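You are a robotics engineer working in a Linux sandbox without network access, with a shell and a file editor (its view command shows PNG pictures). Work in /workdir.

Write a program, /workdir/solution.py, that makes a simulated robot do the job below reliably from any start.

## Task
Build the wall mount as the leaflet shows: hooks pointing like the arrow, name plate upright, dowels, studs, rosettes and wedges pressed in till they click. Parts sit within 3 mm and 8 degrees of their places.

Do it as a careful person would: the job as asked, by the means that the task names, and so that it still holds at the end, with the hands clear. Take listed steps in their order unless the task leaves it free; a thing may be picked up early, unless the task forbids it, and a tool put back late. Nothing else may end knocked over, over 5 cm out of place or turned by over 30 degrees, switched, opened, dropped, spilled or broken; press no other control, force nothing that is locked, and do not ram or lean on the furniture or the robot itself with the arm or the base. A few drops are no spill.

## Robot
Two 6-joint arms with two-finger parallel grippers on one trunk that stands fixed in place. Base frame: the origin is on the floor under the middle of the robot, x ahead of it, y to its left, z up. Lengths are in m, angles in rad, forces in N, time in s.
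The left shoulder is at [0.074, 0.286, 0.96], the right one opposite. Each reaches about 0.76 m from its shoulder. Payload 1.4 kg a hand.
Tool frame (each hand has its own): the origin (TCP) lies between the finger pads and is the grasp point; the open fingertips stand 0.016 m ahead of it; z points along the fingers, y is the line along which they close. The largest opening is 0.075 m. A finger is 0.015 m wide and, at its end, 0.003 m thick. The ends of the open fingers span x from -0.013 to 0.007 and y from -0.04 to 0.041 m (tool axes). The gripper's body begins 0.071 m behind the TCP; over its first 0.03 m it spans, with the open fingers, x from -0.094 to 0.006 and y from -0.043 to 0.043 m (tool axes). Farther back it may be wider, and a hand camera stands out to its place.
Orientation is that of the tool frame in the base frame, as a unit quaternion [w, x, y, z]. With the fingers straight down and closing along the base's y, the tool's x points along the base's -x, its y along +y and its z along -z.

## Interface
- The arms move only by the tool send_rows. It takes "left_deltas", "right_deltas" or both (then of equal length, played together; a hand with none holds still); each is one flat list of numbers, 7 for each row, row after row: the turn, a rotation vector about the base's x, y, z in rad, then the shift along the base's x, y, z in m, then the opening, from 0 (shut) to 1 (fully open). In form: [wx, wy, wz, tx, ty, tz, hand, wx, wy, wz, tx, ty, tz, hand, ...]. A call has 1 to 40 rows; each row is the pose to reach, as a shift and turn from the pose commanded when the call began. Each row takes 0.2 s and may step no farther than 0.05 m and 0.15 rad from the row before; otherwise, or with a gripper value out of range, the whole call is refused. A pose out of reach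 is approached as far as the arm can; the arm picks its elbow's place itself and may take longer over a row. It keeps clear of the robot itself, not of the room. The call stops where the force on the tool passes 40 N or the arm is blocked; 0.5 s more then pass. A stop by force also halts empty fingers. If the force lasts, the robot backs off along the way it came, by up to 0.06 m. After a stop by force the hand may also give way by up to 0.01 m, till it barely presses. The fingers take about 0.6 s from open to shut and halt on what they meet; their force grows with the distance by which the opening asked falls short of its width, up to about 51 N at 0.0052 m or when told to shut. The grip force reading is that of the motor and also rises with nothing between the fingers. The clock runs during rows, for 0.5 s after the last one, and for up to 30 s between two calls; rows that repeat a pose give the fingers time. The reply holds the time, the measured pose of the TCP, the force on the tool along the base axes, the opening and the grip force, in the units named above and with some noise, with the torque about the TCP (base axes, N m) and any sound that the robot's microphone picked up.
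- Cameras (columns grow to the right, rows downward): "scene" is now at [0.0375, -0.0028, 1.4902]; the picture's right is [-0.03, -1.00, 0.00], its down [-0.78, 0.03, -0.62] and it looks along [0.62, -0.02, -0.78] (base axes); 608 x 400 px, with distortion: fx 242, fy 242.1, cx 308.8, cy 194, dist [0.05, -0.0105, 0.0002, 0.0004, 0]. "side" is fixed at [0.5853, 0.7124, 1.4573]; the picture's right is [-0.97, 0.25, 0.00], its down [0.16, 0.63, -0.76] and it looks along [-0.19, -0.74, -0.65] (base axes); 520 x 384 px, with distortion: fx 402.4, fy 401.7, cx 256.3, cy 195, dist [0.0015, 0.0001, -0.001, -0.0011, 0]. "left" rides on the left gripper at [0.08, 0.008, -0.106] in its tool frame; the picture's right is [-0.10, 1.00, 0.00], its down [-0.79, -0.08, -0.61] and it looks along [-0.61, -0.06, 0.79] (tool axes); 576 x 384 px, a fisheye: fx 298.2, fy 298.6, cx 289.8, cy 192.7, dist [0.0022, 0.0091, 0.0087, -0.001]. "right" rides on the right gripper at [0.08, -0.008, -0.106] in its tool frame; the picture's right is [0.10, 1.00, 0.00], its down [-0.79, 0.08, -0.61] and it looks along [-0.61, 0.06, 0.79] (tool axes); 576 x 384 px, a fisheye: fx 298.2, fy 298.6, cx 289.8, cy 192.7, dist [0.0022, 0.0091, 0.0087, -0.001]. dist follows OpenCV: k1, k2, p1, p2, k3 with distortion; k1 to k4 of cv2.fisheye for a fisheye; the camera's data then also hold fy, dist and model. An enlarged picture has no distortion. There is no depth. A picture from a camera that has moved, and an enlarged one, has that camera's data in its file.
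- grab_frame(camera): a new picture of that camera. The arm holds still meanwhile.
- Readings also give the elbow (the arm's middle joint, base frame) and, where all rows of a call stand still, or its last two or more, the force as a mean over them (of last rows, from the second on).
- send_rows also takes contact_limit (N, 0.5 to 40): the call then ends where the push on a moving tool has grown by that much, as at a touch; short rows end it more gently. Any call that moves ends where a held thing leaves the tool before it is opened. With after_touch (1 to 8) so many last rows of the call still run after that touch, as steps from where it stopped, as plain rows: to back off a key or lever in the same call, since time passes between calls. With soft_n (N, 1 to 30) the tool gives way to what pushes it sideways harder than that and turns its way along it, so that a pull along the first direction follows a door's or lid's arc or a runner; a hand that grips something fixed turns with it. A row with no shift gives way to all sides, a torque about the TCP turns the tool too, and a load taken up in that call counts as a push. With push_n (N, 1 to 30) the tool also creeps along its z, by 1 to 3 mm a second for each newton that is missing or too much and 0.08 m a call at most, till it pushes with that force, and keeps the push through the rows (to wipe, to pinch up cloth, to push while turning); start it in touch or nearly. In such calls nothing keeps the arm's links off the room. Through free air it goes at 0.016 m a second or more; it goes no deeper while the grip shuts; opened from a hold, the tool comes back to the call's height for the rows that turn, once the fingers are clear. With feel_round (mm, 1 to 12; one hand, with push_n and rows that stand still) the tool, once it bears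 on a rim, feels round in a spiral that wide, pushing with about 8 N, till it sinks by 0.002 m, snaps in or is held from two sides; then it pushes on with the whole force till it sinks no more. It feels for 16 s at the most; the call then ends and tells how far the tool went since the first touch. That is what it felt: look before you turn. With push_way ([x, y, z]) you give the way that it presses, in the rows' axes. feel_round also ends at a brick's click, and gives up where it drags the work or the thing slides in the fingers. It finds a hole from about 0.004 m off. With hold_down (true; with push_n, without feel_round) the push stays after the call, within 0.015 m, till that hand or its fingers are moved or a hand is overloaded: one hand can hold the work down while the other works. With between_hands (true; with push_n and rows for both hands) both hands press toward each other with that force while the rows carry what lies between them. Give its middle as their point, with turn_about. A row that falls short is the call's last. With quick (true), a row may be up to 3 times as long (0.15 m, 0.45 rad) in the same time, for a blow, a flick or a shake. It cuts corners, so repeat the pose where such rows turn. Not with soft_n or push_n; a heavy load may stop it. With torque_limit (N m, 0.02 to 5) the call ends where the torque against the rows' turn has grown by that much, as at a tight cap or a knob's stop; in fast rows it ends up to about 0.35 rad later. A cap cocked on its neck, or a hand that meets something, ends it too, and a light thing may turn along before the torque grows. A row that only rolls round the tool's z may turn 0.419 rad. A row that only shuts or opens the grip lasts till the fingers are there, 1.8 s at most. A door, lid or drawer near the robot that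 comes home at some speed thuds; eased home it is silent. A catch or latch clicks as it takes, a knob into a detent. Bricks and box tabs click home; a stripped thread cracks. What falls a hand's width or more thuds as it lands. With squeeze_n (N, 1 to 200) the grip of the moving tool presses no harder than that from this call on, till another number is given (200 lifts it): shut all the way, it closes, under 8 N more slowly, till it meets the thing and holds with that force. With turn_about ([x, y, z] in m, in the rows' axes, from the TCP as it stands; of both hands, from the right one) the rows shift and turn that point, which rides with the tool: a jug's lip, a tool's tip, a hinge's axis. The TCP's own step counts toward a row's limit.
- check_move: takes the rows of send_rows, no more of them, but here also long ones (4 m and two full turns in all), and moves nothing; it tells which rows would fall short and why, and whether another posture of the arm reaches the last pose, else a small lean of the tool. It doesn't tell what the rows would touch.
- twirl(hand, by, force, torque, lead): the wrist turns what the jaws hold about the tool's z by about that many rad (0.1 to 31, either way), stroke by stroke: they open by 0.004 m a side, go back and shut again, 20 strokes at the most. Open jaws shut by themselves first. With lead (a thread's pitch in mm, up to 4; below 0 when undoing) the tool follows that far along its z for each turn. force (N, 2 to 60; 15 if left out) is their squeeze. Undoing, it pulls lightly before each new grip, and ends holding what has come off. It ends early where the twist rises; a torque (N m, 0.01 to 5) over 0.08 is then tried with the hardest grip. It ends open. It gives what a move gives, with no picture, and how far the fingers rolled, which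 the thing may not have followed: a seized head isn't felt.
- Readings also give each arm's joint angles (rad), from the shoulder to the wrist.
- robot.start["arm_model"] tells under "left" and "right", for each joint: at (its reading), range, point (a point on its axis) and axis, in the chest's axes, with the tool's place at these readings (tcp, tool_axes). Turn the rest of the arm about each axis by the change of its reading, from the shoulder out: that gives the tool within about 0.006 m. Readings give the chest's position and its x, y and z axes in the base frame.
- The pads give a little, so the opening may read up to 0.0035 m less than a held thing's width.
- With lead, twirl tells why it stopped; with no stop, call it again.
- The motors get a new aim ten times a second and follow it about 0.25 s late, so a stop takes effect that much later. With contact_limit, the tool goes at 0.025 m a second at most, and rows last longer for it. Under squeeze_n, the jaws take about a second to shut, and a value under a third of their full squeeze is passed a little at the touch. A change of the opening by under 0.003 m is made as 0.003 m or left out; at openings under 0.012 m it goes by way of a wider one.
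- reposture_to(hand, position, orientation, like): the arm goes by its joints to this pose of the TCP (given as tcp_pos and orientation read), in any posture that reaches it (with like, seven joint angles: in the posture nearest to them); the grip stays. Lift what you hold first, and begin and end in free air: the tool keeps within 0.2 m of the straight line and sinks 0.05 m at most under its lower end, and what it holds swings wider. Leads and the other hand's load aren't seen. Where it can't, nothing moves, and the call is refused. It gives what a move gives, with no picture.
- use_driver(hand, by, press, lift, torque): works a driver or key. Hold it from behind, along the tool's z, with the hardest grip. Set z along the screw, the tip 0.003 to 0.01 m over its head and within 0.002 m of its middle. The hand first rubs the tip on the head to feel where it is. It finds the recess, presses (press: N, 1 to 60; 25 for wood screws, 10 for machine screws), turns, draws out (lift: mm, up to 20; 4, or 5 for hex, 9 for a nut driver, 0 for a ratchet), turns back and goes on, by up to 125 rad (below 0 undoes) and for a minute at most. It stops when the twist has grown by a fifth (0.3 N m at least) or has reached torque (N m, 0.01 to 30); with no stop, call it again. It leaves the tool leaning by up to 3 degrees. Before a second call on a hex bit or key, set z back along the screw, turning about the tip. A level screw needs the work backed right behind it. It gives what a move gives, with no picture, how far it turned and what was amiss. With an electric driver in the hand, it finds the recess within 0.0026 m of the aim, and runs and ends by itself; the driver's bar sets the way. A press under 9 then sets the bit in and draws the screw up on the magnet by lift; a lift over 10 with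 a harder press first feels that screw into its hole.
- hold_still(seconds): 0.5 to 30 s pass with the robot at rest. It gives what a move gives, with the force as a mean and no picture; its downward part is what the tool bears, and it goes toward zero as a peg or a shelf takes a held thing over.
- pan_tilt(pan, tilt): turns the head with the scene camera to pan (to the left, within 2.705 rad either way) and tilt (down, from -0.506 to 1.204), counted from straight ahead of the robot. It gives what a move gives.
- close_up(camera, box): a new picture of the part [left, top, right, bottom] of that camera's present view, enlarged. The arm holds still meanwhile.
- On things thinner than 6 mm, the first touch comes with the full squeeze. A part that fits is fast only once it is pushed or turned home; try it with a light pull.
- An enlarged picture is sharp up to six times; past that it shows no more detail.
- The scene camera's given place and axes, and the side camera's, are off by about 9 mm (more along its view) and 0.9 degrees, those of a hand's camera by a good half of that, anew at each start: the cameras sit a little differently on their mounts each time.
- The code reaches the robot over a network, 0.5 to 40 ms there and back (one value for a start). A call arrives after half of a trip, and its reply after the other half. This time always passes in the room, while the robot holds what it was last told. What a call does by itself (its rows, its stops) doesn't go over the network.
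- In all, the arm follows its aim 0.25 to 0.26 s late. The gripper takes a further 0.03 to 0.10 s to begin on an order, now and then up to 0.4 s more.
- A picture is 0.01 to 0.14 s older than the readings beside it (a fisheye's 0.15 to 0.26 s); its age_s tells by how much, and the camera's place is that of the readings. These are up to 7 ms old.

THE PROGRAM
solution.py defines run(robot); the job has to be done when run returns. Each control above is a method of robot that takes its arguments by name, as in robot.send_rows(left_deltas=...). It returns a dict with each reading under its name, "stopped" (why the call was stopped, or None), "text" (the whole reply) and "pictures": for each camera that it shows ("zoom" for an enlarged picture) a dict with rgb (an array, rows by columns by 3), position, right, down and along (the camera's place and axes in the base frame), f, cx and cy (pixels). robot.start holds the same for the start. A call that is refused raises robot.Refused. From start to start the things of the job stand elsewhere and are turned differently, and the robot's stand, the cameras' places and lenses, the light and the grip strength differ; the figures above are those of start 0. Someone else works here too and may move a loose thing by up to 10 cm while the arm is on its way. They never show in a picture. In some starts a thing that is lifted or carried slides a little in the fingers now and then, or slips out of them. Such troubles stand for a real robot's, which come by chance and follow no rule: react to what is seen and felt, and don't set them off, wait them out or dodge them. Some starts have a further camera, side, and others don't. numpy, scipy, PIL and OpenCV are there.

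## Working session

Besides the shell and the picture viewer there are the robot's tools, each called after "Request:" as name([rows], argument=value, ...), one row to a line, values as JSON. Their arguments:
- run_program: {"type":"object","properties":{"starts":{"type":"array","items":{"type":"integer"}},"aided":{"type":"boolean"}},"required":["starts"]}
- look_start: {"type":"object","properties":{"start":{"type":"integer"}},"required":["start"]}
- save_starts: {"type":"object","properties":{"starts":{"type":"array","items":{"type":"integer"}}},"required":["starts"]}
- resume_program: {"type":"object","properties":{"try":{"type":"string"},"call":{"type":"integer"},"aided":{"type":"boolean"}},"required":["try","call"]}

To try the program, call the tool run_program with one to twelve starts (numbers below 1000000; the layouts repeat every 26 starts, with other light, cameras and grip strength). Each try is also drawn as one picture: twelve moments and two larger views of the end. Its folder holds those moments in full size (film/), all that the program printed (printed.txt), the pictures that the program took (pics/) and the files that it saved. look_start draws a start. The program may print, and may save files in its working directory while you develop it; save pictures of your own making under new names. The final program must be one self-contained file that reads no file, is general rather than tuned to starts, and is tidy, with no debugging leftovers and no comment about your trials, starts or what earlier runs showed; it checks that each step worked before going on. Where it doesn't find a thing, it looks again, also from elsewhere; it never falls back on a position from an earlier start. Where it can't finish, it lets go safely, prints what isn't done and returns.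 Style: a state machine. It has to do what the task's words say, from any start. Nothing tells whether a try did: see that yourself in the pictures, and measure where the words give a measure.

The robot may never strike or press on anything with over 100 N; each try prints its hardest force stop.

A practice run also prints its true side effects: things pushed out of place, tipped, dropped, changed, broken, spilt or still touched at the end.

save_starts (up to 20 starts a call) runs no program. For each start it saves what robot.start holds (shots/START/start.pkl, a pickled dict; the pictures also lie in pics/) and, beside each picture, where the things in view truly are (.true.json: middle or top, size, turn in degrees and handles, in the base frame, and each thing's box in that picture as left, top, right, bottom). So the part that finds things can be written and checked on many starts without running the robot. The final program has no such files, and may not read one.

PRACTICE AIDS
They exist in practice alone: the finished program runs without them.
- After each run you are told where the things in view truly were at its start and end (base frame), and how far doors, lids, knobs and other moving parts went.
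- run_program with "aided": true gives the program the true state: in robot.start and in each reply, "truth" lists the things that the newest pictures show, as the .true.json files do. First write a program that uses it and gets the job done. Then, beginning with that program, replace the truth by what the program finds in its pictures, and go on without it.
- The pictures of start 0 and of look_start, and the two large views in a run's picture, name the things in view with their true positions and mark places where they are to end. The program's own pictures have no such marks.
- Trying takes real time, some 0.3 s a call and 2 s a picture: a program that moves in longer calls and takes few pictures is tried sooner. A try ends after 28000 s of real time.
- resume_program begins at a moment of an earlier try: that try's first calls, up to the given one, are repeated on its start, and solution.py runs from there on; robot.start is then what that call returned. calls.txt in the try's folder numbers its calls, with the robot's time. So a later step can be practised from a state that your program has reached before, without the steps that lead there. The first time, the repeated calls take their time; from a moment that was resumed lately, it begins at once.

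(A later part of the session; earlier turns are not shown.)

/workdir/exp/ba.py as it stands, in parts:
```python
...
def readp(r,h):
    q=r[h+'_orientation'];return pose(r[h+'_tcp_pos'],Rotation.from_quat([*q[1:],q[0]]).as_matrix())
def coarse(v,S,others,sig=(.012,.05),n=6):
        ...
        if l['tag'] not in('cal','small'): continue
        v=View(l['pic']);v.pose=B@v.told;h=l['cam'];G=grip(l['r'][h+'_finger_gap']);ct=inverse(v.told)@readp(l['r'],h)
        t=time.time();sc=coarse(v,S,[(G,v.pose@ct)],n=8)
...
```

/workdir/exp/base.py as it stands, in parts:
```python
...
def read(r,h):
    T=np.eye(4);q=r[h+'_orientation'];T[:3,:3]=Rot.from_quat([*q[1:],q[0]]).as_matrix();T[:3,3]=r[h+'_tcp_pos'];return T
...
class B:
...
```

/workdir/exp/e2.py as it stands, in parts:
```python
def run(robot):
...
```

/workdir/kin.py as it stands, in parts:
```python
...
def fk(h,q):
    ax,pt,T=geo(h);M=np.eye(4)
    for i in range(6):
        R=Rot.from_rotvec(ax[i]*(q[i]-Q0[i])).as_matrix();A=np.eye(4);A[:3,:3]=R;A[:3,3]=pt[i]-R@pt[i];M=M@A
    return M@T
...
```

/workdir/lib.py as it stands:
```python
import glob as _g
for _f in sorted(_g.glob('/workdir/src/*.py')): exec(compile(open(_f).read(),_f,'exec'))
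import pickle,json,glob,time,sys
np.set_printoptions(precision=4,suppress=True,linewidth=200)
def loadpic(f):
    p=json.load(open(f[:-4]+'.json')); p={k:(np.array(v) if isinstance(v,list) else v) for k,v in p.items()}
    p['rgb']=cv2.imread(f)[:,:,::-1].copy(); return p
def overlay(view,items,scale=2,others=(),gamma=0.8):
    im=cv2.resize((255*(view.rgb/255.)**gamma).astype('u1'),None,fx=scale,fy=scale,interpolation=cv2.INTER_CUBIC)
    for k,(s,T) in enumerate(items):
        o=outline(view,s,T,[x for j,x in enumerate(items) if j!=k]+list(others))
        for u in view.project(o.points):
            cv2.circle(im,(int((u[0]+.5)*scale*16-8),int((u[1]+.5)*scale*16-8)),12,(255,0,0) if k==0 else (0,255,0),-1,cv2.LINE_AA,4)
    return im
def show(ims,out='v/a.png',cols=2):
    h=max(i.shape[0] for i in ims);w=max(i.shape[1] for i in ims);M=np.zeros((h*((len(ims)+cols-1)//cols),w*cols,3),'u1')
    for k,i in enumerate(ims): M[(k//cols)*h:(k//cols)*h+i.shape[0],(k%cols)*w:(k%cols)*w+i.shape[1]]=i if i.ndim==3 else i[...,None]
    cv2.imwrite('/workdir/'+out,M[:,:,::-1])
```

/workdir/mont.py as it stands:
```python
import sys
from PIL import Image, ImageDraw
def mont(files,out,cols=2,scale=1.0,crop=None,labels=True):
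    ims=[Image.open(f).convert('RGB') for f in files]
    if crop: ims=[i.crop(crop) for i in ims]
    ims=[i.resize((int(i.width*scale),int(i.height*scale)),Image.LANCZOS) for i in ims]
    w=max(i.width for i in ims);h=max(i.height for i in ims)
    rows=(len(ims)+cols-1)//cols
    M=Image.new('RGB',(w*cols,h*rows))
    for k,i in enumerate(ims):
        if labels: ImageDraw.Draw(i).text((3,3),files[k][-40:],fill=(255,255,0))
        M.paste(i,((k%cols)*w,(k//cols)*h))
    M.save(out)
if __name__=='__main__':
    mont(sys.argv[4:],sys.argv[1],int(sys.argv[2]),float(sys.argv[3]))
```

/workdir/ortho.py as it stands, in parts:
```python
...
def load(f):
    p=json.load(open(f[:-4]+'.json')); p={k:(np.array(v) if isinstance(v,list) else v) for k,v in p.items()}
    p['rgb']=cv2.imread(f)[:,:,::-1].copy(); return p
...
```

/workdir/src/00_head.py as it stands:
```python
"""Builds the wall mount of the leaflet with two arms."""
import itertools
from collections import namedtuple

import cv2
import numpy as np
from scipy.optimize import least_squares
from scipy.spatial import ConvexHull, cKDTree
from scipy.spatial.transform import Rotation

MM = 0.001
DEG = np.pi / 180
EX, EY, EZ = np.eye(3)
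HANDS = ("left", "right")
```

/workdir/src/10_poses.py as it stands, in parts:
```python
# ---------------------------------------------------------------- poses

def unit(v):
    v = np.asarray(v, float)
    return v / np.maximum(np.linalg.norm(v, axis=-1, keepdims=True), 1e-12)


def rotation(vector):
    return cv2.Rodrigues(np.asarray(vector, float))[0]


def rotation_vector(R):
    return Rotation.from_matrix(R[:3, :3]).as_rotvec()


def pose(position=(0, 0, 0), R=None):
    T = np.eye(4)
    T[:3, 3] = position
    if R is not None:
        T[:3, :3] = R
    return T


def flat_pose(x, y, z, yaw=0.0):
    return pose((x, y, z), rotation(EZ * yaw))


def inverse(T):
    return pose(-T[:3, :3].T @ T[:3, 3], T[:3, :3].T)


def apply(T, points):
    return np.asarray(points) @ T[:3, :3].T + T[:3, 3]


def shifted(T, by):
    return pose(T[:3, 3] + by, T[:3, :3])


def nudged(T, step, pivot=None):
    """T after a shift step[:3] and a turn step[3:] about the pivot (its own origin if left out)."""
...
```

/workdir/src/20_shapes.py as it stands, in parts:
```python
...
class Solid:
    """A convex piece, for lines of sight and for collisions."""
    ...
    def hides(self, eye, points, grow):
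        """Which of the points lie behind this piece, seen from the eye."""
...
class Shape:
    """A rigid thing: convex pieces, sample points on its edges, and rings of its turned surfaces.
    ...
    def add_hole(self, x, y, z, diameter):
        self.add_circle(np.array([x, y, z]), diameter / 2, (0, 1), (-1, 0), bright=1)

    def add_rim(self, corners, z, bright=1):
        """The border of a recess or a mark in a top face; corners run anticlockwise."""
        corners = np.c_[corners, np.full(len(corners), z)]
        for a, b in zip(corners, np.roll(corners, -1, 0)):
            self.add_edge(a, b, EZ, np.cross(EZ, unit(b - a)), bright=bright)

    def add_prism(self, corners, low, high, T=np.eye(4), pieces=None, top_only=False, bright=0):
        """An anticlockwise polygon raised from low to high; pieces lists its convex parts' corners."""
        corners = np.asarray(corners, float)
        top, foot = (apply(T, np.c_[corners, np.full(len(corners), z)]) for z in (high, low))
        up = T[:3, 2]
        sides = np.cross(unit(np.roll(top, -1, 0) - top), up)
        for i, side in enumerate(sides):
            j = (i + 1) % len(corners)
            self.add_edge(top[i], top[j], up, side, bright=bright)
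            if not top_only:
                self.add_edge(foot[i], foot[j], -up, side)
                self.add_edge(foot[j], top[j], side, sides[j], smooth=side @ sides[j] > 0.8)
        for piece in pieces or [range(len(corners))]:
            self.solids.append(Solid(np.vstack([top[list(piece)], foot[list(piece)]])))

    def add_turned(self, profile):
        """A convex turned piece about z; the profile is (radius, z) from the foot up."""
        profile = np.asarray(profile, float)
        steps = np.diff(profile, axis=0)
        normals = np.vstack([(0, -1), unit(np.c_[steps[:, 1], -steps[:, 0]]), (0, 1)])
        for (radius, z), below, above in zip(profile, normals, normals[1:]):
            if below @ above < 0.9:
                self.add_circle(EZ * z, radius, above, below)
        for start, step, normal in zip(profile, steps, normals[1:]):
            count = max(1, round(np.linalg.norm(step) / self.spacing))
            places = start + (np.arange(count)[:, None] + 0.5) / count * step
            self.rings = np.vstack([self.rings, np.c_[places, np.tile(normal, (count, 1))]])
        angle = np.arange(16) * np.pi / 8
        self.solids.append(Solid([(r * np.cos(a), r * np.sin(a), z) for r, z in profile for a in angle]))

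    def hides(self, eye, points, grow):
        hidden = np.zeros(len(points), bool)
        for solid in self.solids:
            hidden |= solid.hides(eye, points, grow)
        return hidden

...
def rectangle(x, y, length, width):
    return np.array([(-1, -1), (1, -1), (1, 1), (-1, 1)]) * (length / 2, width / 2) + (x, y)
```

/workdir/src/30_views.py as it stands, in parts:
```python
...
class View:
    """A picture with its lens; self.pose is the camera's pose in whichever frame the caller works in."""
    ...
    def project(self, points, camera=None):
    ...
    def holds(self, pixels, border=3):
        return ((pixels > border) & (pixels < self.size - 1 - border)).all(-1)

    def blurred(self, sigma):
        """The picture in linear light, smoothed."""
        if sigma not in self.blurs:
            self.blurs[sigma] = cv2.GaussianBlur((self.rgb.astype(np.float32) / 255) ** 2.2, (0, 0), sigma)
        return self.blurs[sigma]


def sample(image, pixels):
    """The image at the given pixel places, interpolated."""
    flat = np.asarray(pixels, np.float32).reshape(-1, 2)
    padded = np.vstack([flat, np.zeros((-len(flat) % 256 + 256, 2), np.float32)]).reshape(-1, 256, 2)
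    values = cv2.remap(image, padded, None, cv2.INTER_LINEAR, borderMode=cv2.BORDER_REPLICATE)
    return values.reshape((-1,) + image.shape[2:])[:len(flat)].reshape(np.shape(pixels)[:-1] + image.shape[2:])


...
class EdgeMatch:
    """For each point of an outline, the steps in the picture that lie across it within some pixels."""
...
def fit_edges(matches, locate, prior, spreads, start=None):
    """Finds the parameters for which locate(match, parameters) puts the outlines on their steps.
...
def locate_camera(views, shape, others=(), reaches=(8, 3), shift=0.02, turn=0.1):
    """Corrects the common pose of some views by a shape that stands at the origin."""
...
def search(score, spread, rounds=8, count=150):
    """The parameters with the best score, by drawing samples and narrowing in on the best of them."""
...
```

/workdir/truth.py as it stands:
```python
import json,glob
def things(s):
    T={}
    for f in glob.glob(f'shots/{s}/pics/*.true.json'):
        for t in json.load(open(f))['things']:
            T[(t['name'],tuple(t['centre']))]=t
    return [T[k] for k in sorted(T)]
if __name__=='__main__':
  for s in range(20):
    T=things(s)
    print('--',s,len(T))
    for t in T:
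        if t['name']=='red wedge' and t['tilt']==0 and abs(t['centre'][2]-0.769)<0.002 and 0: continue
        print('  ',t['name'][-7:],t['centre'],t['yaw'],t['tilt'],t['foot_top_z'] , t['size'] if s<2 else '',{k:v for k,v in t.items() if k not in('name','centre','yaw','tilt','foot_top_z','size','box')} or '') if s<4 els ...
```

```bash
cd /workdir && cat > src/40_tray.py <<'E'
# ---------------------------------------------------------------- the tray
# The work frame lies on the mat under the middle of the board, with x along the arrow.

TABLE = -11 * MM
BOARD = 19 * MM
MAT = (-0.2, 0.12, 0.42)
DOWEL_HOLES = [(x, y) for x in (0.079, -0.079) for y in (0.075, -0.075)]
STUD_HOLES = [(0, 0.031), (0, -0.031)]
ROSETTE_HOLES = [(0, 0.135), (0, -0.135)]
HOOK_FRAMES = [(x, y) for x in (0.015, -0.115) for y in (0.315, 0.38)]
DOWEL_RACK = [(-0.145 + 0.07 * k, -0.312) for k in range(4)]
WEDGE_RACK = [(-0.145 + 0.07 * k, -0.378) for k in range(4)]
STUD_HOLDERS = [(-0.158, 0.09), (-0.158, -0.09)]
ROSETTE_HOLDERS = [(-0.158, 0.155), (-0.158, -0.155)]


def make_tray():
    tray = Shape(4 * MM)

    def block(x, y, length, width, height, T=np.eye(4)):
        tray.add_prism(rectangle(x, y, length * MM, width * MM), 0, height * MM, T, top_only=True, bright=1)

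    corners = np.array([(-95, -150), (0, -190), (95, -150), (95, 150), (0, 190), (-95, 150)]) * MM
    tray.add_prism(corners, 0, BOARD, top_only=True, bright=1)
    tray.add_rim(np.array([(52, -22.7), (84.6, 0), (52, 22.7)]) * MM, BOARD)
    tray.add_prism(rectangle((MAT[0] + MAT[1]) / 2, 0, MAT[1] - MAT[0], 2 * MAT[2]), TABLE, 0, top_only=True)
    for a, b in zip(corners, np.roll(corners, -1, 0)):
        edge = flat_pose(*(a + b) / 2, 0, np.arctan2(*(b - a)[::-1]))
        block(0, -5.7 * MM, 79.2 if a[0] == b[0] else 35, 9.2, 7.6, edge)
    for places, diameter in ((DOWEL_HOLES + ROSETTE_HOLES, 12.65), (STUD_HOLES, 6.6)):
        for x, y in places:
            tray.add_hole(x, y, BOARD, diameter * MM)
    for places, side, height, diameter in ((ROSETTE_HOLDERS, 35.6, 13, 14.1), (STUD_HOLDERS, 23.6, 20, 8)):
        for x, y in places:
            block(x, y, side, side, height)
            tray.add_hole(x, y, height * MM, diameter * MM)
    for x, y in HOOK_FRAMES:
        tray.add_frame(rectangle(x, y, 41.6 * MM, 36.6 * MM), rectangle(x, y, 26.4 * MM, 21.5 * MM), 12 * MM)
    block(-0.04, DOWEL_RACK[0][1], 239.7, 29.7, 14)
    block(-0.04, WEDGE_RACK[0][1], 234.6, 35.3, 14)
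    for x, y in DOWEL_RACK:
        tray.add_hole(x, y, 14 * MM, 13.85 * MM)
    return tray


TRAY = make_tray()
E
python3 - <<'E'
p='/workdir/src/20_shapes.py';t=open(p).read()
t=t.replace('''    def add_turned(self, profile):''','''    def add_frame(self, outer, inner, height):
        """Four walls between two rectangles."""
        self.add_prism(outer, 0, height, pieces=[], top_only=True, bright=1)
        self.add_rim(inner, height)
        for i in range(4):
            wall = (outer[i - 1], outer[i], inner[i], inner[i - 1])
            self.solids.append(Solid([(x, y, z) for x, y in wall for z in (0, height)]))

    def add_turned(self, profile):''')
t=t.replace("for piece in pieces or [range(len(corners))]:","for piece in [range(len(corners))] if pieces is None else pieces:")
open(p,'w').write(t)
E
cat > src/50_arms.py <<'E'
# ---------------------------------------------------------------- arms

LOWEST = np.array([-2.583, -1.536, 0.45, -1.536, 0.035, -2.059])
HIGHEST = np.array([3.019, 2.059, 3.054, 1.536, 3.107, 2.059])
SQUARE = np.array([0, 0, np.pi / 2, np.pi / 2, np.pi / 2, 0])
FULL_GAP = 0.075


def turns_about(axis, angles):
    cross = np.cross(np.eye(3), axis)
    angles = np.asarray(angles)[..., None, None]
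    return np.eye(3) + np.sin(angles) * cross + (1 - np.cos(angles)) * (cross @ cross)


class Linkage:
    """The drawn geometry of one arm, in the base frame. Poses and joint angles may come in stacks."""

    def __init__(self, side):
        self.side = side
        self.axes = np.array([-EZ * side, EY, EY, EY, EX * side, EZ * side])
        self.points = np.array([(x, 0.3 * side, z) for x, z in (
            (0.06, 0.96), (0.08, 0.96), (0.08, 1.224), (0.325, 1.284), (0.325, 1.21), (0.325, 1.21))])
        self.tool = tool_pose((0.281, 0.3 * side, 1.0437))

    def chain(self, q):
        """The joints' axes and places, and the tool's pose."""
        T = np.broadcast_to(np.eye(4), q.shape[:-1] + (4, 4))
        axes, points = [], []
        for k, (axis, point) in enumerate(zip(self.axes, self.points)):
            axes.append(T[..., :3, :3] @ axis)
            points.append(T[..., :3, :3] @ point + T[..., :3, 3])
            R = turns_about(axis, q[..., k] - SQUARE[k])
            T = T @ pose(point - R @ point, R)
        return np.stack(axes, -2), np.stack(points, -2), T @ self.tool

    def joints(self, T):
        """The joint angles for a tool pose; the elbow comes out straight where the pose is too far."""
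        x, z = T[..., :3, 0], T[..., :3, 2]
        wrist = T[..., :3, 3] - 0.1663 * z - 0.044 * x - self.points[0]
        outward = unit(wrist * (1, 1, 0))
        pitch = np.arctan2((z * outward).sum(-1), -z[..., 2])
        far = (wrist * outward).sum(-1) - 0.02 - 0.074 * np.sin(pitch)
        high = wrist[..., 2] + 0.074 * np.cos(pitch)
        upper, lower = 0.264, np.hypot(0.245, 0.06)
        bend = np.arccos(np.clip((far ** 2 + high ** 2 - upper ** 2 - lower ** 2) / (2 * upper * lower), -1, 1))
        shoulder = np.pi / 2 - np.arctan2(high, far) - np.arctan2(lower * np.sin(bend), upper + lower * np.cos(bend))
        elbow = bend + np.arctan2(0.06, 0.245)
        back = -np.cos(pitch)[..., None] * outward - np.sin(pitch)[..., None] * EZ
        swing = np.arcsin(np.clip((z * np.cross(EZ, outward)).sum(-1), -1, 1))
        roll = np.arctan2((x * np.cross(z, back)).sum(-1), (x * back).sum(-1))
        return np.stack([-self.side * np.arctan2(outward[..., 1], outward[..., 0]), shoulder, elbow,
                         np.pi - pitch - shoulder - elbow, np.pi / 2 + self.side * swing, -self.side * roll], -1)

    def loads(self, q):
        """The torques with which the arm's weight bears on its joints."""
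        axes, points, tool = self.chain(q)
        weights = [(1, 1.3, points[..., 1:3, :].mean(-2)), (2, 1.0, points[..., 2:4, :].mean(-2)),
                   (3, 0.5, points[..., 3, :]), (4, 0.4, points[..., 4, :]),
                   (5, 0.7, tool[..., :3, :] @ np.array([-0.044, 0, -0.1, 1]))]
        return sum((np.cross(centre[..., None, :] - points, -9.8 * mass * EZ) * axes).sum(-1) * (np.arange(6) <= link)
                   for link, mass, centre in weights)


class Arm:
    """One arm, with what its camera has shown about the errors of its readings.

    The errors are the joints' zeros, the joints' give under load, and a shift of the arm's foot.
    """
    USUAL = np.r_[np.zeros(6), np.array([0, 0.04, 0.15, 0.35, 0.75, 0]) * DEG, np.zeros(3)]
    SPREAD = np.r_[np.full(6, 2.0) * DEG, np.array([0.001, 0.03, 0.08, 0.15, 0.25, 0.001]) * DEG, np.full(3, 0.012)]

    def __init__(self, hand):
        self.hand = hand
        self.side = 1 if hand == "left" else -1
        self.linkage = Linkage(self.side)
        self.errors = self.USUAL.copy()
        self.base = np.eye(4)
        self.mount = np.eye(4)
        self.sightings = []
        self.opening = 1.0
        self.commanded = self.read = self.q = self.gap = None

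    def take_readings(self, reply):
        w, *vector = reply[self.hand + "_orientation"]
        self.read = pose(reply[self.hand + "_tcp_pos"], Rotation.from_quat([*vector, w]).as_matrix())
        self.q = self.linkage.joints(self.read)
        self.gap = reply[self.hand + "_finger_gap"]

    def pose_at(self, q, errors=None):
        """Where the tool is in the work frame when the joints read q."""
        errors = self.errors if errors is None else errors
        true = q + errors[:6] + errors[6:12] * self.linkage.loads(q)
        return shifted(self.base, errors[12:]) @ self.linkage.chain(true)[2]

    def joints_for(self, T):
        """The readings at which the tool is at T, and the angle that is left to the nearest limit."""
        true = self.linkage.joints(inverse(shifted(self.base, self.errors[12:])) @ T)
        q = true - self.errors[:6] - self.errors[6:12] * self.linkage.loads(true - self.errors[:6])
        return q, np.minimum(np.minimum(q - LOWEST, HIGHEST - q).min(-1), true[..., 2] - 0.35)

    def learn(self, tool):
        """Takes in that the tool has just been seen at this pose."""
        self.sightings.append((self.q, tool))
        q, seen = map(np.array, zip(*self.sightings[:10], *self.sightings[10:][-70:]))
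        noise = np.repeat([0.7 * MM, 0.15 * DEG], 3)

        def misfit(x):
            off = difference(seen, self.pose_at(q, self.USUAL + x * self.SPREAD)) / noise
            return np.r_[(off / (1 + (off / 3) ** 2) ** 0.25).ravel(), x]

        start = (self.errors - self.USUAL) / self.SPREAD
        self.errors = self.USUAL + least_squares(misfit, start, max_nfev=8).x * self.SPREAD
E
python3 - <<'E'
p='/workdir/src/10_poses.py'
open(p,'w').write('''# ---------------------------------------------------------------- poses

def unit(v):
    v = np.asarray(v, float)
    return v / np.maximum(np.linalg.norm(v, axis=-1, keepdims=True), 1e-12)


def rotation(vector):
    vector = np.asarray(vector, float)
    return cv2.Rodrigues(vector)[0] if vector.ndim == 1 else Rotation.from_rotvec(vector).as_matrix()


def pose(position=(0, 0, 0), R=np.eye(3)):
    T = np.zeros(np.broadcast_shapes(np.shape(position)[:-1], R.shape[:-2]) + (4, 4))
    T[..., :3, :3], T[..., :3, 3], T[..., 3, 3] = R, position, 1
    return T


def flat_pose(x, y, z, yaw=0.0):
    return pose((x, y, z), rotation(EZ * yaw))


def tool_pose(position, yaw=0.0, tilt=0.0):
    """Fingers down with the camera on the robot's side, then leaning forward by tilt and turned by yaw."""
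    return pose(position, rotation(EZ * yaw) @ rotation(-EY * tilt) @ np.diag([-1.0, 1, -1]))


def inverse(T):
    back = T[..., :3, :3].swapaxes(-1, -2)
    return pose(-(back @ T[..., :3, 3:])[..., 0], back)


def apply(T, points):
    return np.asarray(points) @ T[..., :3, :3].swapaxes(-1, -2) + (T[:3, 3] if T.ndim == 2 else T[..., None, :3, 3])


def shifted(T, by):
    return pose(T[..., :3, 3] + by, T[..., :3, :3])


def nudged(T, step, pivot=None):
    """T after a shift step[:3] and a turn step[3:] about the pivot (its own origin if left out)."""
    R = rotation(step[3:])
    pivot = T[:3, 3] if pivot is None else pivot
    return pose(pivot + R @ (T[:3, 3] - pivot) + step[:3], R @ T[:3, :3])


def difference(A, B):
    """The shift and turn that lead from pose B to pose A."""
    turn = Rotation.from_matrix(A[..., :3, :3] @ B[..., :3, :3].swapaxes(-1, -2)).as_rotvec()
    return np.concatenate([A[..., :3, 3] - B[..., :3, 3], turn], -1)


def apart(A, B):
    """The distance and the angle between two poses."""
    step = difference(A, B)
    return np.linalg.norm(step[..., :3], axis=-1), np.linalg.norm(step[..., 3:], axis=-1)


def between(A, B, share):
    return nudged(A, difference(B, A) * share)


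def yaw_of(T):
    return np.arctan2(T[1, 0], T[0, 0])


def wrapped(angle):
    return (angle + np.pi) % (2 * np.pi) - np.pi
''')
E
cat > /tmp/a.py <<'E'
from ba import *
import kin
for h,s in(('left',1),('right',-1)):
    L=Linkage(s);q=np.array([[.3,.5,1.2,.6,1.2,.7],[-.3,.2,1.6,-.6,2.2,-1.7]]);T=L.chain(q)[2];print(np.abs(T[0]-kin.fk(h,q[0])).max(),L.joints(T))
D=pickle.load(open('/tmp/cal2.pkl','rb'))
for run in('006_start11','006_start19'):
  for h in HANDS:
    E=[d for d in D if d['run']==run and d['l']['cam']==h and d['q']>.6 and d['n']>450 and d['l']['tag']=='cal']
    a=Arm(h);a.base=E[0]['B'];m={('1','left'):[3,7.3,.3,-7,-2.7,-3.5],('1','right'):[1.8,-5.8,-4.8,-5,-1,-.4],('9','left'):[3.4,.8,4.8,-4.7,3.2,1.3],('9','right'):[2,-.6,-8.1,4.5,-3.1,1.3]}[run[-1],h]
    mount=nudged(inverse(E[0]['ct']),np.array(m)/1000);out=[];t=time.time()
    for i in np.random.default_rng(0).permutation(len(E)):
        d=E[i];a.take_readings(d['l']['r']);T=d['pose']@inverse(mount);e=apart(a.pose_at(a.q),T);out.append((e[0]*1000,e[1]/DEG));a.learn(T)
    print(run,h,(time.time()-t)/len(E));print(np.array(out).T.round(1));print((a.errors[:12]/DEG).round(2),a.errors[12:]*1000,apart(a.pose_at(a.joints_for(T)[0]),T))
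E
./py /tmp/a.py
```

```text
3.3306690738754696e-16 [[ 0.3  0.5  1.2  0.6  1.2  0.7]
 [-0.3  0.2  1.6 -0.6  2.2 -1.7]]
3.3306690738754696e-16 [[ 0.3  0.5  1.2  0.6  1.2  0.7]
 [-0.3  0.2  1.6 -0.6  2.2 -1.7]]
006_start11 left 0.142053865251087
[[14.7  5.8  1.2  2.1  1.3  0.4  1.4  1.4  2.   1.1  1.5  1.6  0.7  0.7  0.9  0.7  1.3  1.8  1.2  1.2  1.3]
 [ 4.5  0.2  0.2  0.8  0.6  0.5  0.7  0.5  0.3  0.4  0.7  0.5  0.1  0.4  0.3  0.5  0.4  0.5  0.4  0.3  0.4]]
[ 0.36 -0.44 -1.23 -2.28  1.75 -1.67  0.    0.04  0.19  0.39  0.42 -0.  ] [-11.1831  -2.293   -0.0051] (np.float64(8.162196220648515e-05), np.float64(0.00029925504400382045))
006_start11 right 0.11658555269241333
[[7.3 3.2 9.7 1.4 0.8 1.3 1.7 0.8 0.8 1.2 1.1 1.3 1.  0.7 0.5 0.8 0.5 0.3 1.2 0.6]
 [2.  0.9 1.  0.  0.2 0.3 0.6 0.2 0.5 0.3 0.5 0.3 0.4 0.2 0.3 0.4 0.3 0.3 0.7 0.4]]
[ 0.27 -0.78 -0.06 -0.71  0.81 -0.32  0.    0.04  0.12  0.44  0.8   0.  ] [-0.4225  0.5226  0.3421] (np.float64(5.9088896175491435e-05), np.float64(0.0002234923113363096))
006_start19 left 0.09646607529033314
[[6.3 9.2 0.5 0.6 1.1 0.3 1.2 0.4 1.3 0.8 1.8 2.  0.7 0.9 1.6 0.8 0.9 0.9 1.7 1.1 1.8 1.8]
 [4.2 0.8 0.4 0.6 0.3 0.2 0.2 0.5 0.1 0.5 0.4 0.3 0.3 0.2 0.3 0.4 0.3 0.5 0.4 0.3 0.8 0.5]]
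[ 0.44 -0.42 -1.25  1.46  1.81  4.44  0.    0.03  0.21  0.44  0.55 -0.  ] [ 4.7074  1.2215 -2.0181] (np.float64(9.791082065890405e-05), np.float64(0.00036652728394962104))
006_start19 right 0.11051748928270842
[[ 8.9  6.7  0.8  0.7  0.9  2.4  0.3  1.   1.6 13.6  2.1  1.1  0.4  1.2  0.5  2.   1.4  1.7  1.2]
 [ 2.8  0.6  0.6  0.3  0.2  0.4  0.5  0.2  0.4  1.8  0.7  0.5  0.2  0.5  0.4  0.2  0.4  0.8  0.2]]
[ 0.55 -0.75 -0.46  2.21  1.32  2.62 -0.    0.06  0.13  0.65  0.64  0.  ] [10.1432 -1.0683 -1.9173] (np.float64(0.00011237977945926715), np.float64(0.00040455912945172026))
```

```bash
cd /workdir && sed -i 's/^import itertools$/import functools\nimport itertools/' src/00_head.py && cat > src/45_gripper.py <<'E'
# ---------------------------------------------------------------- the gripper, in the tool frame

# Cuts through a finger: z, its far edge's x, and its thickness. The edge on the camera's side is straight.
FINGER = np.array([(16, -8, 3), (-12.6, -27, 7.3), (-40, -46, 18.8), (-62, -66, 28), (-72, -66, 28)]) * MM
FINGER_EDGE = 7 * MM
TIP = 16 * MM


def box_corners(x, y, z):
    return np.array(list(itertools.product(x, y, z)), float)


def drum(x, radius, z):
    return np.array([(x + radius * np.cos(a), radius * np.sin(a), k) for a in np.arange(12) * np.pi / 6 for k in z])


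@functools.lru_cache(maxsize=None)
def gripper_shape(gap_mm):
    """The fingers and the body, as far as the hand's own camera sees them."""
    shape = Shape(1)
    for side in (-1, 1):
        for cuts in zip(FINGER, FINGER[1:]):
            shape.solids.append(Solid([(x, side * (gap_mm * MM / 2 + y), z) for z, far, thick in cuts
                                       for x in (far, FINGER_EDGE) for y in (0, thick)]))
    shape.solids.append(Solid(box_corners((-0.094, 0.008), (-0.046, 0.046), (-0.101, -0.06))))
    return shape


def finger_outline(view, gap):
    """The fingers' contours against the room, for a view whose pose is given in the tool frame."""
    strokes = [((7, 3.2, 11), (7, 7.3, -12.6), 16, EY), ((7, 7.3, -12.6), (7, 18.8, -40), 20, EY),
               ((6, 0.8, 16), (6, 2.2, 16), 8, EZ)]
    if gap > 0.05:
        strokes.append(((-14.8, 0, 5), (-37.9, 0, -30), 12, -EY))
    points, outs = [], []
    for mirror, (a, b, count, away) in itertools.product(((1, 1, 1), (1, -1, 1)), strokes):
        a, b = ((np.array(end) * MM + EY * gap / 2) * mirror for end in (a, b))
        points.append(a + (np.arange(count)[:, None] + 0.5) / count * (b - a))
        out = unit(np.cross(b - a, points[-1] - view.eye))
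        outs.append(out * np.sign(out @ (away * mirror))[:, None])
    points, outs = np.vstack(points), np.vstack(outs)
    keep = view.holds(view.project(points))
    return Outline(points[keep], outs[keep], np.ones(keep.sum(), bool), -np.ones(keep.sum()))


def find_mount(views, gaps):
    """The camera's true pose in the tool frame, from the empty fingers in its pictures; and the fit's support."""
    told = views[0].pose
    line, light = finger_outline(views[0], gaps[0]), np.log(views[0].blurred(1.5).sum(2) + 0.01)

    def contrast(step):
        outside, inside = (sample(light, views[0].project(line.points + line.out * by, nudged(told, step)))
                           for by in (2 * MM, -2 * MM))
        return np.tanh(outside - inside).mean()

    prior = np.repeat([6 * MM, 0.3 * DEG], 3)
    x, _ = search(contrast, prior)
    for reach in (6, 3, 2):
        for view in views:
            view.pose = nudged(told, x)
        matches = [EdgeMatch(v, finger_outline(v, gap), reach * v.focal[0] / 400) for v, gap in zip(views, gaps)]
        x, _, weights = fit_edges(matches, lambda m, step: m.view.project(m.line.points, nudged(told, step)),
                                  prior, np.geomspace(reach, 1.0, 6), x)
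    return nudged(told, x), weights.mean()
E
cat >> src/40_tray.py <<'E'


def tray_likeness(view, others=()):
    """A function that tells for a camera pose how well wood and mat lie where the picture has them."""
    spots = np.stack(np.meshgrid(np.arange(MAT[0] + 0.005, MAT[1], 0.008),
                                 np.arange(0.005 - MAT[2], MAT[2], 0.008), [0.5 * MM]), -1).reshape(-1, 3)
    spots = spots[view.holds(view.project(spots), 15)]
    for shape, T in others:
        spots = spots[~shape.hides(apply(inverse(T), view.eye), apply(inverse(T), spots), 6 * MM)]
    wood = TRAY.hides(view.eye, spots, 0)
    weights = np.where(wood, 1 / max(wood.sum(), 1), -1 / max((~wood).sum(), 1))
    red, _, blue = np.moveaxis(view.blurred(1.5) ** (1 / 2.2), 2, 0)
    warmth = cv2.GaussianBlur(np.tanh(((red - blue) / (red + blue + 0.08) + 0.12) * 8), (0, 0), 2)
    return lambda camera: sample(warmth, view.project(spots, camera)) @ weights
E
cat > src/60_rig.py <<'E'
# ---------------------------------------------------------------- the robot's controls

class Trouble(Exception):
    """A step did not go as planned; the message tells what was seen or felt."""


class Rig:
    """Moves the arms and takes pictures, in the work frame."""

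    def __init__(self, robot):
        self.robot = robot
        self.arms = [Arm(hand) for hand in HANDS]
        self.reply = robot.start
        self.head = np.eye(4)
        for arm in self.arms:
            arm.take_readings(robot.start)
            arm.commanded = arm.read

    def call(self, control, **arguments):
        self.reply = getattr(self.robot, control)(**arguments)
        for arm in self.arms:
            arm.take_readings(self.reply)
        trace(control, arguments, self)  # dev
        return self.reply

    def send(self, arm, poses, opening=None, **options):
        """Runs through commanded poses of the base frame, one a row. Returns why it stopped, or None."""
        arm.opening = arm.opening if opening is None else opening
        for first in range(0, len(poses), 40):
            batch = np.array(poses[first:first + 40])
            steps = difference(batch, arm.commanded)
            rows = np.c_[steps[:, 3:], steps[:, :3], np.full(len(steps), arm.opening)]
            stopped = self.call("send_rows", **{arm.hand + "_deltas": rows.ravel().tolist()}, **options)["stopped"]
            arm.commanded = batch[-1]
            if stopped or apart(arm.read, arm.commanded)[0] > 4 * MM:
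                arm.commanded = arm.read
            if stopped:
                return stopped
        return None

    def follow(self, arm, path, stride=0.04, rest=0, **options):
        """Runs through a list of joint readings, in rows of about that length."""
        poses, last = [], arm.linkage.joints(arm.commanded)
        for q in path:
            fine = arm.linkage.chain(np.linspace(last, q, 9))[2]
            far, turn = apart(fine[1:], fine[:-1])
            count = int(np.ceil(8 * max(far.max() / stride, turn.max() / min(stride * 5, 0.14), 1e-3)))
            poses += list(arm.linkage.chain(np.linspace(last, q, count + 1)[1:])[2])
            last = q
        return self.send(arm, poses + poses[-1:] * rest, **options)

    def set_gap(self, arm, gap, **options):
        self.send(arm, [arm.commanded] * 2, opening=min(gap / FULL_GAP, 1.0), **options)

    def picture(self, camera, box=None):
        if box is None:
            return View(self.call("grab_frame", camera=camera)["pictures"][camera])
        return View(self.call("close_up", camera=camera, box=[int(v) for v in box])["pictures"]["zoom"])

    def close_up(self, camera, wide, points, least):
        """An enlarged picture of these points of a wide one, no smaller than so many of its pixels."""
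        pixels = wide.project(points)
        low, high = pixels.min(0), pixels.max(0)
        half = np.minimum(np.maximum((high - low) / 2, least / 2), wide.size / 2)
        middle = np.clip((low + high) / 2, half, wide.size - half)
        view = self.picture(camera, np.r_[middle - half, middle + half])
        view.pose = wide.pose @ inverse(wide.told) @ view.told if view.turned_from(wide) else wide.pose
        return view

    def find_tray(self):
        """Sets the work frame by the head camera. Returns whether the tray was found."""
        wide = self.picture("scene")
        wide.pose = inverse(flat_pose(0.52, 0, 0.751)) @ wide.told
        likeness, seen = tray_likeness(wide), wide.pose
        tries = [flat_pose(x, y, 0, yaw) @ seen for x in np.arange(-0.2, 0.2, 0.02)
                 for y in np.arange(-0.24, 0.25, 0.02) for yaw in np.arange(-3, 4) * 5 * DEG]
        wide.pose = max(tries, key=likeness)
        likeness, seen = tray_likeness(wide), wide.pose
        step, _ = search(lambda x: likeness(nudged(seen, x, np.zeros(3))), np.repeat([0.012, 0.02], 3))
        wide.pose = nudged(seen, step, np.zeros(3))
        locate_camera([wide], TRAY, reaches=(4, 2))
        views = [self.close_up("scene", wide, box_corners(MAT[:2], y, [0]), 60) for y in ((-0.42, 0), (0, 0.42))]
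        _, weights = locate_camera(views, TRAY, reaches=(8, 4, 2))
        base = views[0].pose @ inverse(views[0].told)
        wide.pose = base @ wide.told
        self.head = wide
        origin = inverse(base)[:3, 3]
        for arm in self.arms:
            arm.base = inverse(flat_pose(*origin, -yaw_of(base)))
        log("tray", origin, yaw_of(base) / DEG, weights.mean())  # dev
        return weights.mean() > 0.4

    def find_fingers(self, arm):
        """Measures how the hand's camera sits. Returns whether the fingers showed well enough."""
        views, gaps = [self.picture(arm.hand)], [arm.gap]
        for gap in (0.055, 0.03):
            self.set_gap(arm, gap)
            views.append(self.picture(arm.hand, (190, 125, 390, 258)))
            gaps.append(arm.gap)
        self.set_gap(arm, FULL_GAP)
        for view in views:
            view.pose = inverse(arm.read) @ view.told
        arm.mount, support = find_mount(views, gaps)
        log("mount", arm.hand, difference(arm.mount, inverse(arm.read) @ views[0].told) * 1000, support)  # dev
        return support > 0.45

    def look(self, arm, things=(), held=()):
        """A picture of the hand's camera, placed by the tray in it; None where the tray doesn't show well."""
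        view = self.picture(arm.hand)
        tool = arm.pose_at(arm.q)
        expected = view.pose = tool @ arm.mount
        carried = [(gripper_shape(round(arm.gap / MM)), np.eye(4)), *held]
        for rough in (True,) if len(arm.sightings) < 3 else (False, True):
            view.pose = expected
            if rough:
                likeness = tray_likeness(view, [(s, tool @ T) for s, T in carried])
                step, _ = search(lambda x: likeness(nudged(expected, x)), np.repeat([0.012, 0.05], 3))
                view.pose = nudged(expected, step)
            others = [*things, *((s, view.pose @ inverse(arm.mount) @ T) for s, T in carried)]
            _, weights = locate_camera([view], TRAY, others, (8, 4, 2.5))
            seen = view.pose @ inverse(arm.mount)
            log("look", arm.hand, rough, len(weights), weights.mean(), short(difference(seen, tool)))  # dev
            if len(weights) > 100 and weights.mean() > 0.5:
                arm.learn(seen)
                return view
        return None
E
sed -i 's/view.pose = wide.pose @ inverse(wide.told) @ view.told if view.turned_from(wide) else wide.pose/view.pose = wide.pose/' src/60_rig.py
cat > src/05_dev.py <<'E'
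import pickle, time, os  # dev
np.set_printoptions(precision=3, suppress=True, linewidth=220)  # dev
LOG = [None]  # dev
def log(*a):  # dev
    if LOG[0] is None: LOG[0] = open("log.txt", "w", buffering=1) if "runs" in os.getcwd() else __import__("sys").stdout  # dev
    print(*[round(float(v), 3) if isinstance(v, (float, np.floating)) else v for v in a], file=LOG[0])  # dev
def short(d): return "[%s | %s]" % (" ".join("%.1f" % v for v in d[:3] * 1000), " ".join("%.1f" % v for v in d[3:] / DEG))  # dev
CALLS = [0]  # dev
def trace(control, arguments, rig):  # dev
    CALLS[0] += 1; r = rig.reply  # dev
    if control in ("grab_frame", "close_up"): return log("  #%d" % CALLS[0], control, arguments["camera"])  # dev
    extra = [l for l in r["text"].split("\n") if not l.startswith(("left", "right", "chest", "head", "clock", "truth"))]  # dev
    for a in rig.arms:  # dev
        rows = arguments.get(a.hand + "_deltas")  # dev
        if rows: log("  #%d t%.0f" % (CALLS[0], r["clock"]), a.hand, len(rows) // 7, {k: (np.round(v, 2).tolist()) for k, v in arguments.items() if "deltas" not in k} or "", "at", (a.pose_at(a.q)[:3, 3] * 1000).round(1), "F", r[a.hand + "_wrist_force"], "gap %.1f/%.0f" % (a.gap * 1000, r[a.hand + "_grip_force"]), *[e[:300] for e in extra])  # dev
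E
cat > build.py <<'E'
import glob,sys,re
def text(dev=True):
    t='\n\n'.join(open(f).read().rstrip('\n')+'\n' for f in sorted(glob.glob('/workdir/src/*.py')) if dev or '_dev' not in f)
    if not dev: t='\n'.join(l for l in t.split('\n') if not l.endswith('# dev'))
    return t
if __name__=='__main__':
    final='--final' in sys.argv
    t=text(not final)
    for f in sys.argv[1:]:
        if f[0]!='-': t+='\n\n'+open(f).read()
    compile(t,'solution.py','exec')
    open('/workdir/solution.py','w').write(t)
E
cat > exp/common.py <<'E'
def park_q(arm): return arm.linkage.joints(tool_pose((0.2, 0.47*arm.side, 1.03), 0.4*arm.side, 0))
def go(rig,arm,T,**kw):
    q,m=arm.joints_for(T); assert m>0,(m,q)
    return rig.follow(arm,[q],**kw)
def line(rig,arm,T,n=None,**kw):
    A=arm.pose_at(arm.linkage.joints(arm.commanded));n=n or max(1,int(np.ceil(apart(A,T)[0]/.01)))
    return rig.follow(arm,[arm.joints_for(between(A,T,k/n))[0] for k in range(1,n+1)],**kw)
def setup(robot,hands=(0,1)):
    rig=Rig(robot)
    for arm in rig.arms: rig.follow(arm,[park_q(arm)])
    rig.call('pan_tilt',pan=0.0,tilt=1.0)
    assert rig.find_tray()
    for k in hands:
        arm=rig.arms[k];s=arm.side
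        for i,(p,yaw,tilt) in enumerate([((-.1,.1,.17),0,35),((-.08,.12,.15),-80,10),((-.12,0,.16),-30,20),((-.1,.25,.15),60,15),((-.05,.3,.14),0,30)]):
            T=tool_pose((p[0],p[1]*s,p[2]),yaw*DEG*s,tilt*DEG)
            for back in range(30):
                if arm.joints_for(T)[1]>.1: break
                T=shifted(T,unit((apply(arm.base,arm.linkage.points[0])-T[:3,3])*(1,1,0))*.01)
            go(rig,arm,T)
            if i==0: rig.find_fingers(arm)
            rig.look(arm)
        rig.follow(arm,[park_q(arm)])
    return rig
def truth(rig,robot):
    B=rig.arms[0].base;return [(t['name'],apply(B,t['centre']),t) for t in rig.reply.get('truth',[])]
KEEP=[]
def keep(tag,view,**kw):
    KEEP.append(dict(tag=tag,rgb=view.rgb,state={k:v for k,v in view.__dict__.items() if k!='blurs'},**kw));pickle.dump(KEEP,open('keep.pkl','wb'))
E
cat >> lib.py <<'E'
def kept(run):
    L=pickle.load(open(f'/workdir/runs/{run}/keep.pkl','rb'))
    for k in L:
        v=View.__new__(View);v.__dict__.update(k['state']);v.blurs={};k['view']=v
    return L
E
python3 -c "
import truth
for t in truth.things(11): print(t['name'],[round(a-b,3) for a,b in zip(t['centre'],(.538,-.052,.751))],t['yaw'])"; python3 mont.py v/a.png 3 1 runs/004_start11/pics/*zoom.png
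```

```text
brass stud [-0.15, 0.235, 0.015] 153.0
maple dowel [-0.198, -0.335, 0.017] -166.0
maple dowel [-0.16, -0.231, 0.017] -44.0
maple dowel [0.096, -0.361, 0.017] -27.0
maple dowel [0.104, -0.277, 0.017] 5.0
name plate [-0.178, -0.052, 0.004] -154.0
pine hook [-0.161, 0.295, 0.035] -22.0
pine hook [-0.123, 0.192, 0.035] -178.0
pine hook [-0.029, 0.338, 0.035] 5.0
pine hook [0.065, 0.38, 0.035] -70.0
red wedge [-0.145, -0.378, 0.018] -90.0
red wedge [-0.075, -0.378, 0.018] -90.0
red wedge [-0.005, -0.378, 0.018] -90.0
red wedge [0.065, -0.378, 0.018] -90.0
walnut batten [-0.02, -0.245, 0.007] -90.0
walnut batten [-0.02, 0.245, 0.007] -90.0
```

View /workdir/v/a.png

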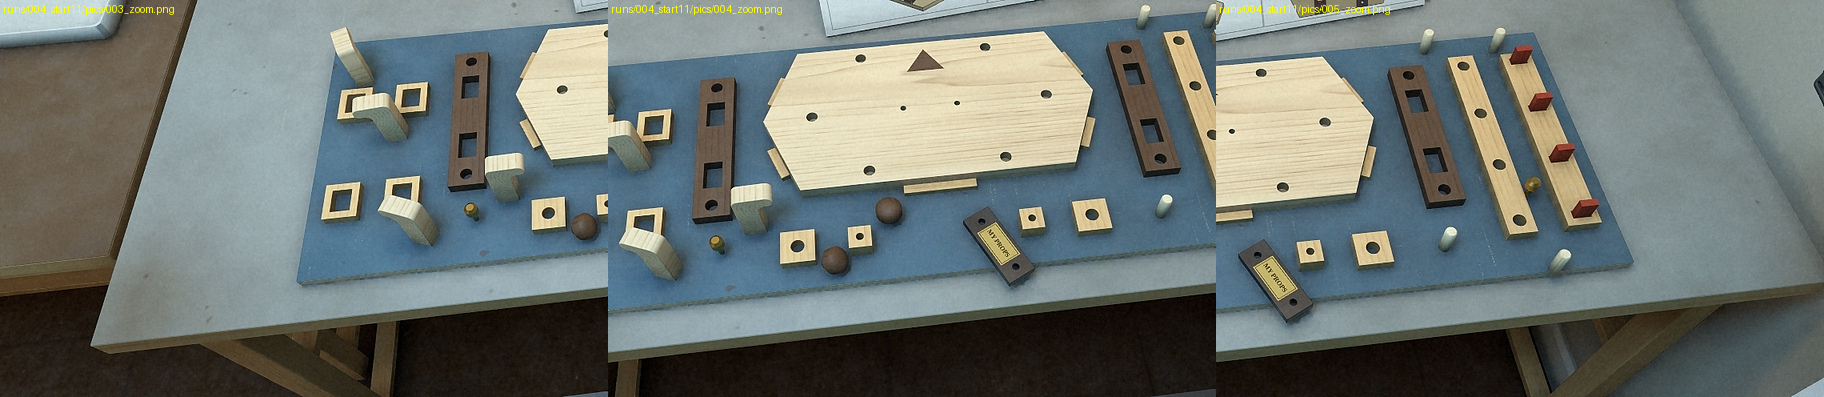

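```bash
cd /workdir && cat > exp/e3.py <<'E'
def run(robot):
    rig=setup(robot);L,R=rig.arms
    def shoot(arm,P,yaw,size,tag,d=.17,z=.1,tilt=42):
        T=tool_pose((0,0,0),yaw*DEG,tilt*DEG);c=np.array([P[0]-d*np.cos(yaw*DEG),P[1]-d*np.sin(yaw*DEG),z])
        T=shifted(T,c-(T@arm.mount)[:3,3])
        if arm.joints_for(T)[1]<.02: log('unreach',tag,yaw,arm.joints_for(T)[0]);return
        go(rig,arm,shifted(T,EZ*.04)) if arm.joints_for(shifted(T,EZ*.04))[1]>0 else 0
        go(rig,arm,T);v=rig.look(arm)
        if v is None: return
        keep(tag+'w',v);keep(tag,rig.close_up(arm.hand,v,np.array(P)+box_corners(*[(-size,size)]*3),64),P=P)
    for P,size,tag,yaws in(((-.15,.235,.015),.016,'stud',(-10,30)),((-.123,.192,.035),.035,'hook',(-60,-20)),((-.161,.295,.035),.035,'hook',(-80,-20,40)),((-.19,.112,.012),.02,'rosette',(-50,0))):
        for y in yaws: shoot(L,P,y,size,tag)
    rig.follow(L,[park_q(L)])
    for P,size,tag,yaws in(((-.178,-.052,.005),.04,'plate',(20,60)),((-.16,-.231,.017),.018,'dowel',(0,50)),((-.145,-.378,.02),.02,'wedge',(-30,20,80))):
        for y in yaws: shoot(R,P,y,size,tag)
    G=tool_pose((-.075,-.378,.038),0,25*DEG)
    go(rig,R,shifted(G,EZ*.08));rig.set_gap(R,.035);line(rig,R,shifted(G,EZ*.03));rig.look(R);line(rig,R,G);v=rig.look(R);keep('pre',v)
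    rig.set_gap(R,0);v=rig.look(R);keep('grip',rig.close_up('right',v,G[:3,3]+box_corners(*[(-.025,.025)]*3),64))
    line(rig,R,shifted(G,EZ*.04));v=rig.look(R);keep('pocket',rig.close_up('right',v,np.array([-.075,-.378,.02])+box_corners(*[(-.025,.025)]*3),64))
    line(rig,R,shifted(G,EZ*.12))
    H=np.array([-.17,-.1,.2])
    for yaw,ly in((-60,-60),(30,-60),(110,-70)):
        go(rig,R,tool_pose(H,yaw*DEG,0))
        T=tool_pose((0,0,0),ly*DEG,50*DEG);c=H+(-.23*np.cos(ly*DEG),-.23*np.sin(ly*DEG),0.02);T=shifted(T,c-(T@L.mount)[:3,3]);go(rig,L,T)
        w=rig.picture('left');w.pose=L.pose_at(L.q)@L.mount
        for tag,s,dz in(('hand',.08,.05),('held',.025,-.01)): keep(tag,rig.close_up('left',w,H+EZ*dz+box_corners(*[(-s,s)]*3),64),tool=R.pose_at(R.q),gap=R.gap)
    rig.follow(L,[park_q(L)])
    go(rig,R,shifted(G,EZ*.1));line(rig,R,shifted(G,EZ*.02));rig.look(R);line(rig,R,shifted(G,EZ*-.004),contact_limit=8);rig.set_gap(R,.035);line(rig,R,shifted(G,EZ*.08))
E
python3 build.py exp/common.py exp/e3.py
```

```text
(no output)
```

Request:
run_program(starts=[11])

```text
start 11: the program crashed; ended at 7 s after 4 calls; force stops 0; side effects: none; picture: runs/007_start11/film.png
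truly, at the start (base frame, m): walnut batten middle [0.518, 0.193, 0.758], turned -90.0 degrees; pine hook middle [0.415, 0.14, 0.786], turned -178.0 degrees; pine hook middle [0.509, 0.286, 0.786], turned 5.0 degrees; walnut batten middle [0.518, -0.297, 0.758], turned -90.0 degrees; pine hook middle [0.603, 0.328, 0.786], turned -70.0 degrees; pine hook middle [0.377, 0.243, 0.786], turned -22.0 degrees; name plate middle [0.36, -0.104, 0.755], turned -154.0 degrees; maple dowel middle [0.34, -0.387, 0.768], turned -166.0 degrees; maple dowel middle [0.378, -0.283, 0.768], turned -44.0 degrees; maple dowel middle [0.634, -0.413, 0.768], turned -27.0 degrees; maple dowel middle [0.642, -0.329, 0.768], turned 5.0 degrees; red wedge middle [0.393, -0.43, 0.769], turned -90.0 degrees; red wedge middle [0.463, -0.43, 0.769], turned -90.0 degrees; red wedge middle [0.533, -0.43, 0.769], turned -90.0 degrees; red wedge middle [0.603, -0.43, 0.769], turned -90.0 degrees; brass stud middle [0.388, 0.183, 0.766], turned 153.0 degrees
truly, at the end (base frame, m): walnut batten middle [0.518, 0.193, 0.758], turned -90.0 degrees; pine hook middle [0.415, 0.14, 0.786], turned -178.0 degrees; pine hook middle [0.509, 0.286, 0.786], turned 5.0 degrees; walnut batten middle [0.518, -0.297, 0.758], turned -90.0 degrees; pine hook middle [0.603, 0.328, 0.786], turned -70.0 degrees; pine hook middle [0.377, 0.243, 0.786], turned -22.0 degrees; name plate middle [0.36, -0.104, 0.755], turned -154.0 degrees; maple dowel middle [0.34, -0.387, 0.768], turned -166.0 degrees; maple dowel middle [0.378, -0.283, 0.768], turned -44.0 degrees; maple dowel middle [0.634, -0.413, 0.768], turned -27.0 degrees; maple dowel middle [0.642, -0.329, 0.768], turned 5.0 degrees; red wedge middle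 [0.393, -0.43, 0.769], turned -90.0 degrees; red wedge middle [0.463, -0.43, 0.769], turned -90.0 degrees; red wedge middle [0.533, -0.43, 0.769], turned -90.0 degrees; red wedge middle [0.603, -0.43, 0.769], turned -90.0 degrees; brass stud middle [0.388, 0.183, 0.766], turned 153.0 degrees
Traceback (most recent call last):
  File "solution.py", line 798, in run
    rig=setup(robot);L,R=rig.arms
  File "solution.py", line 777, in setup
    assert rig.find_tray()
           ~~~~~~~~~~~~~^^
  File "solution.py", line 709, in find_tray
    wide = self.picture("scene")
  File "solution.py", line 694, in picture
    return View(self.call("grab_frame", camera=camera)["pictures"][camera])
                ~~~~~~~~~^^^^^^^^^^^^^^^^^^^^^^^^^^^^^
  File "solution.py", line 659, in call
    arm.take_readings(self.reply)
    ~~~~~~~~~~~~~~~~~^^^^^^^^^^^^
  File "solution.py", line 607, in take_readings
    w, *vector = reply[self.hand + "_orientation"]
                 ~~~~~^^^^^^^^^^^^^^^^^^^^^^^^^^^^
KeyError: 'left_orientation'
```

```bash
cd /workdir && python3 - <<'E'
p='src/60_rig.py';t=open(p).read()
t=t.replace('''            arm.commanded = arm.read

    def call(self, control, **arguments):
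        self.reply = getattr(self.robot, control)(**arguments)
        for arm in self.arms:
            arm.take_readings(self.reply)
''','''            arm.commanded = arm.read
            arm.told_mount = inverse(arm.read) @ View(robot.start["pictures"][arm.hand]).told

    def call(self, control, **arguments):
        self.reply = getattr(self.robot, control)(**arguments)
        for arm in self.arms:
            if arm.hand + "_tcp_pos" in self.reply:
                arm.take_readings(self.reply)
''')
t=t.replace('''        view = self.picture(arm.hand)
        tool = arm.pose_at(arm.q)
''','''        view = self.picture(arm.hand)
        log("drift", short(difference(view.told @ inverse(arm.told_mount), arm.read)))  # dev
        tool = arm.pose_at(arm.q)
''')
open(p,'w').write(t)
E
python3 build.py exp/common.py exp/e3.py
```

```text
(no output)
```

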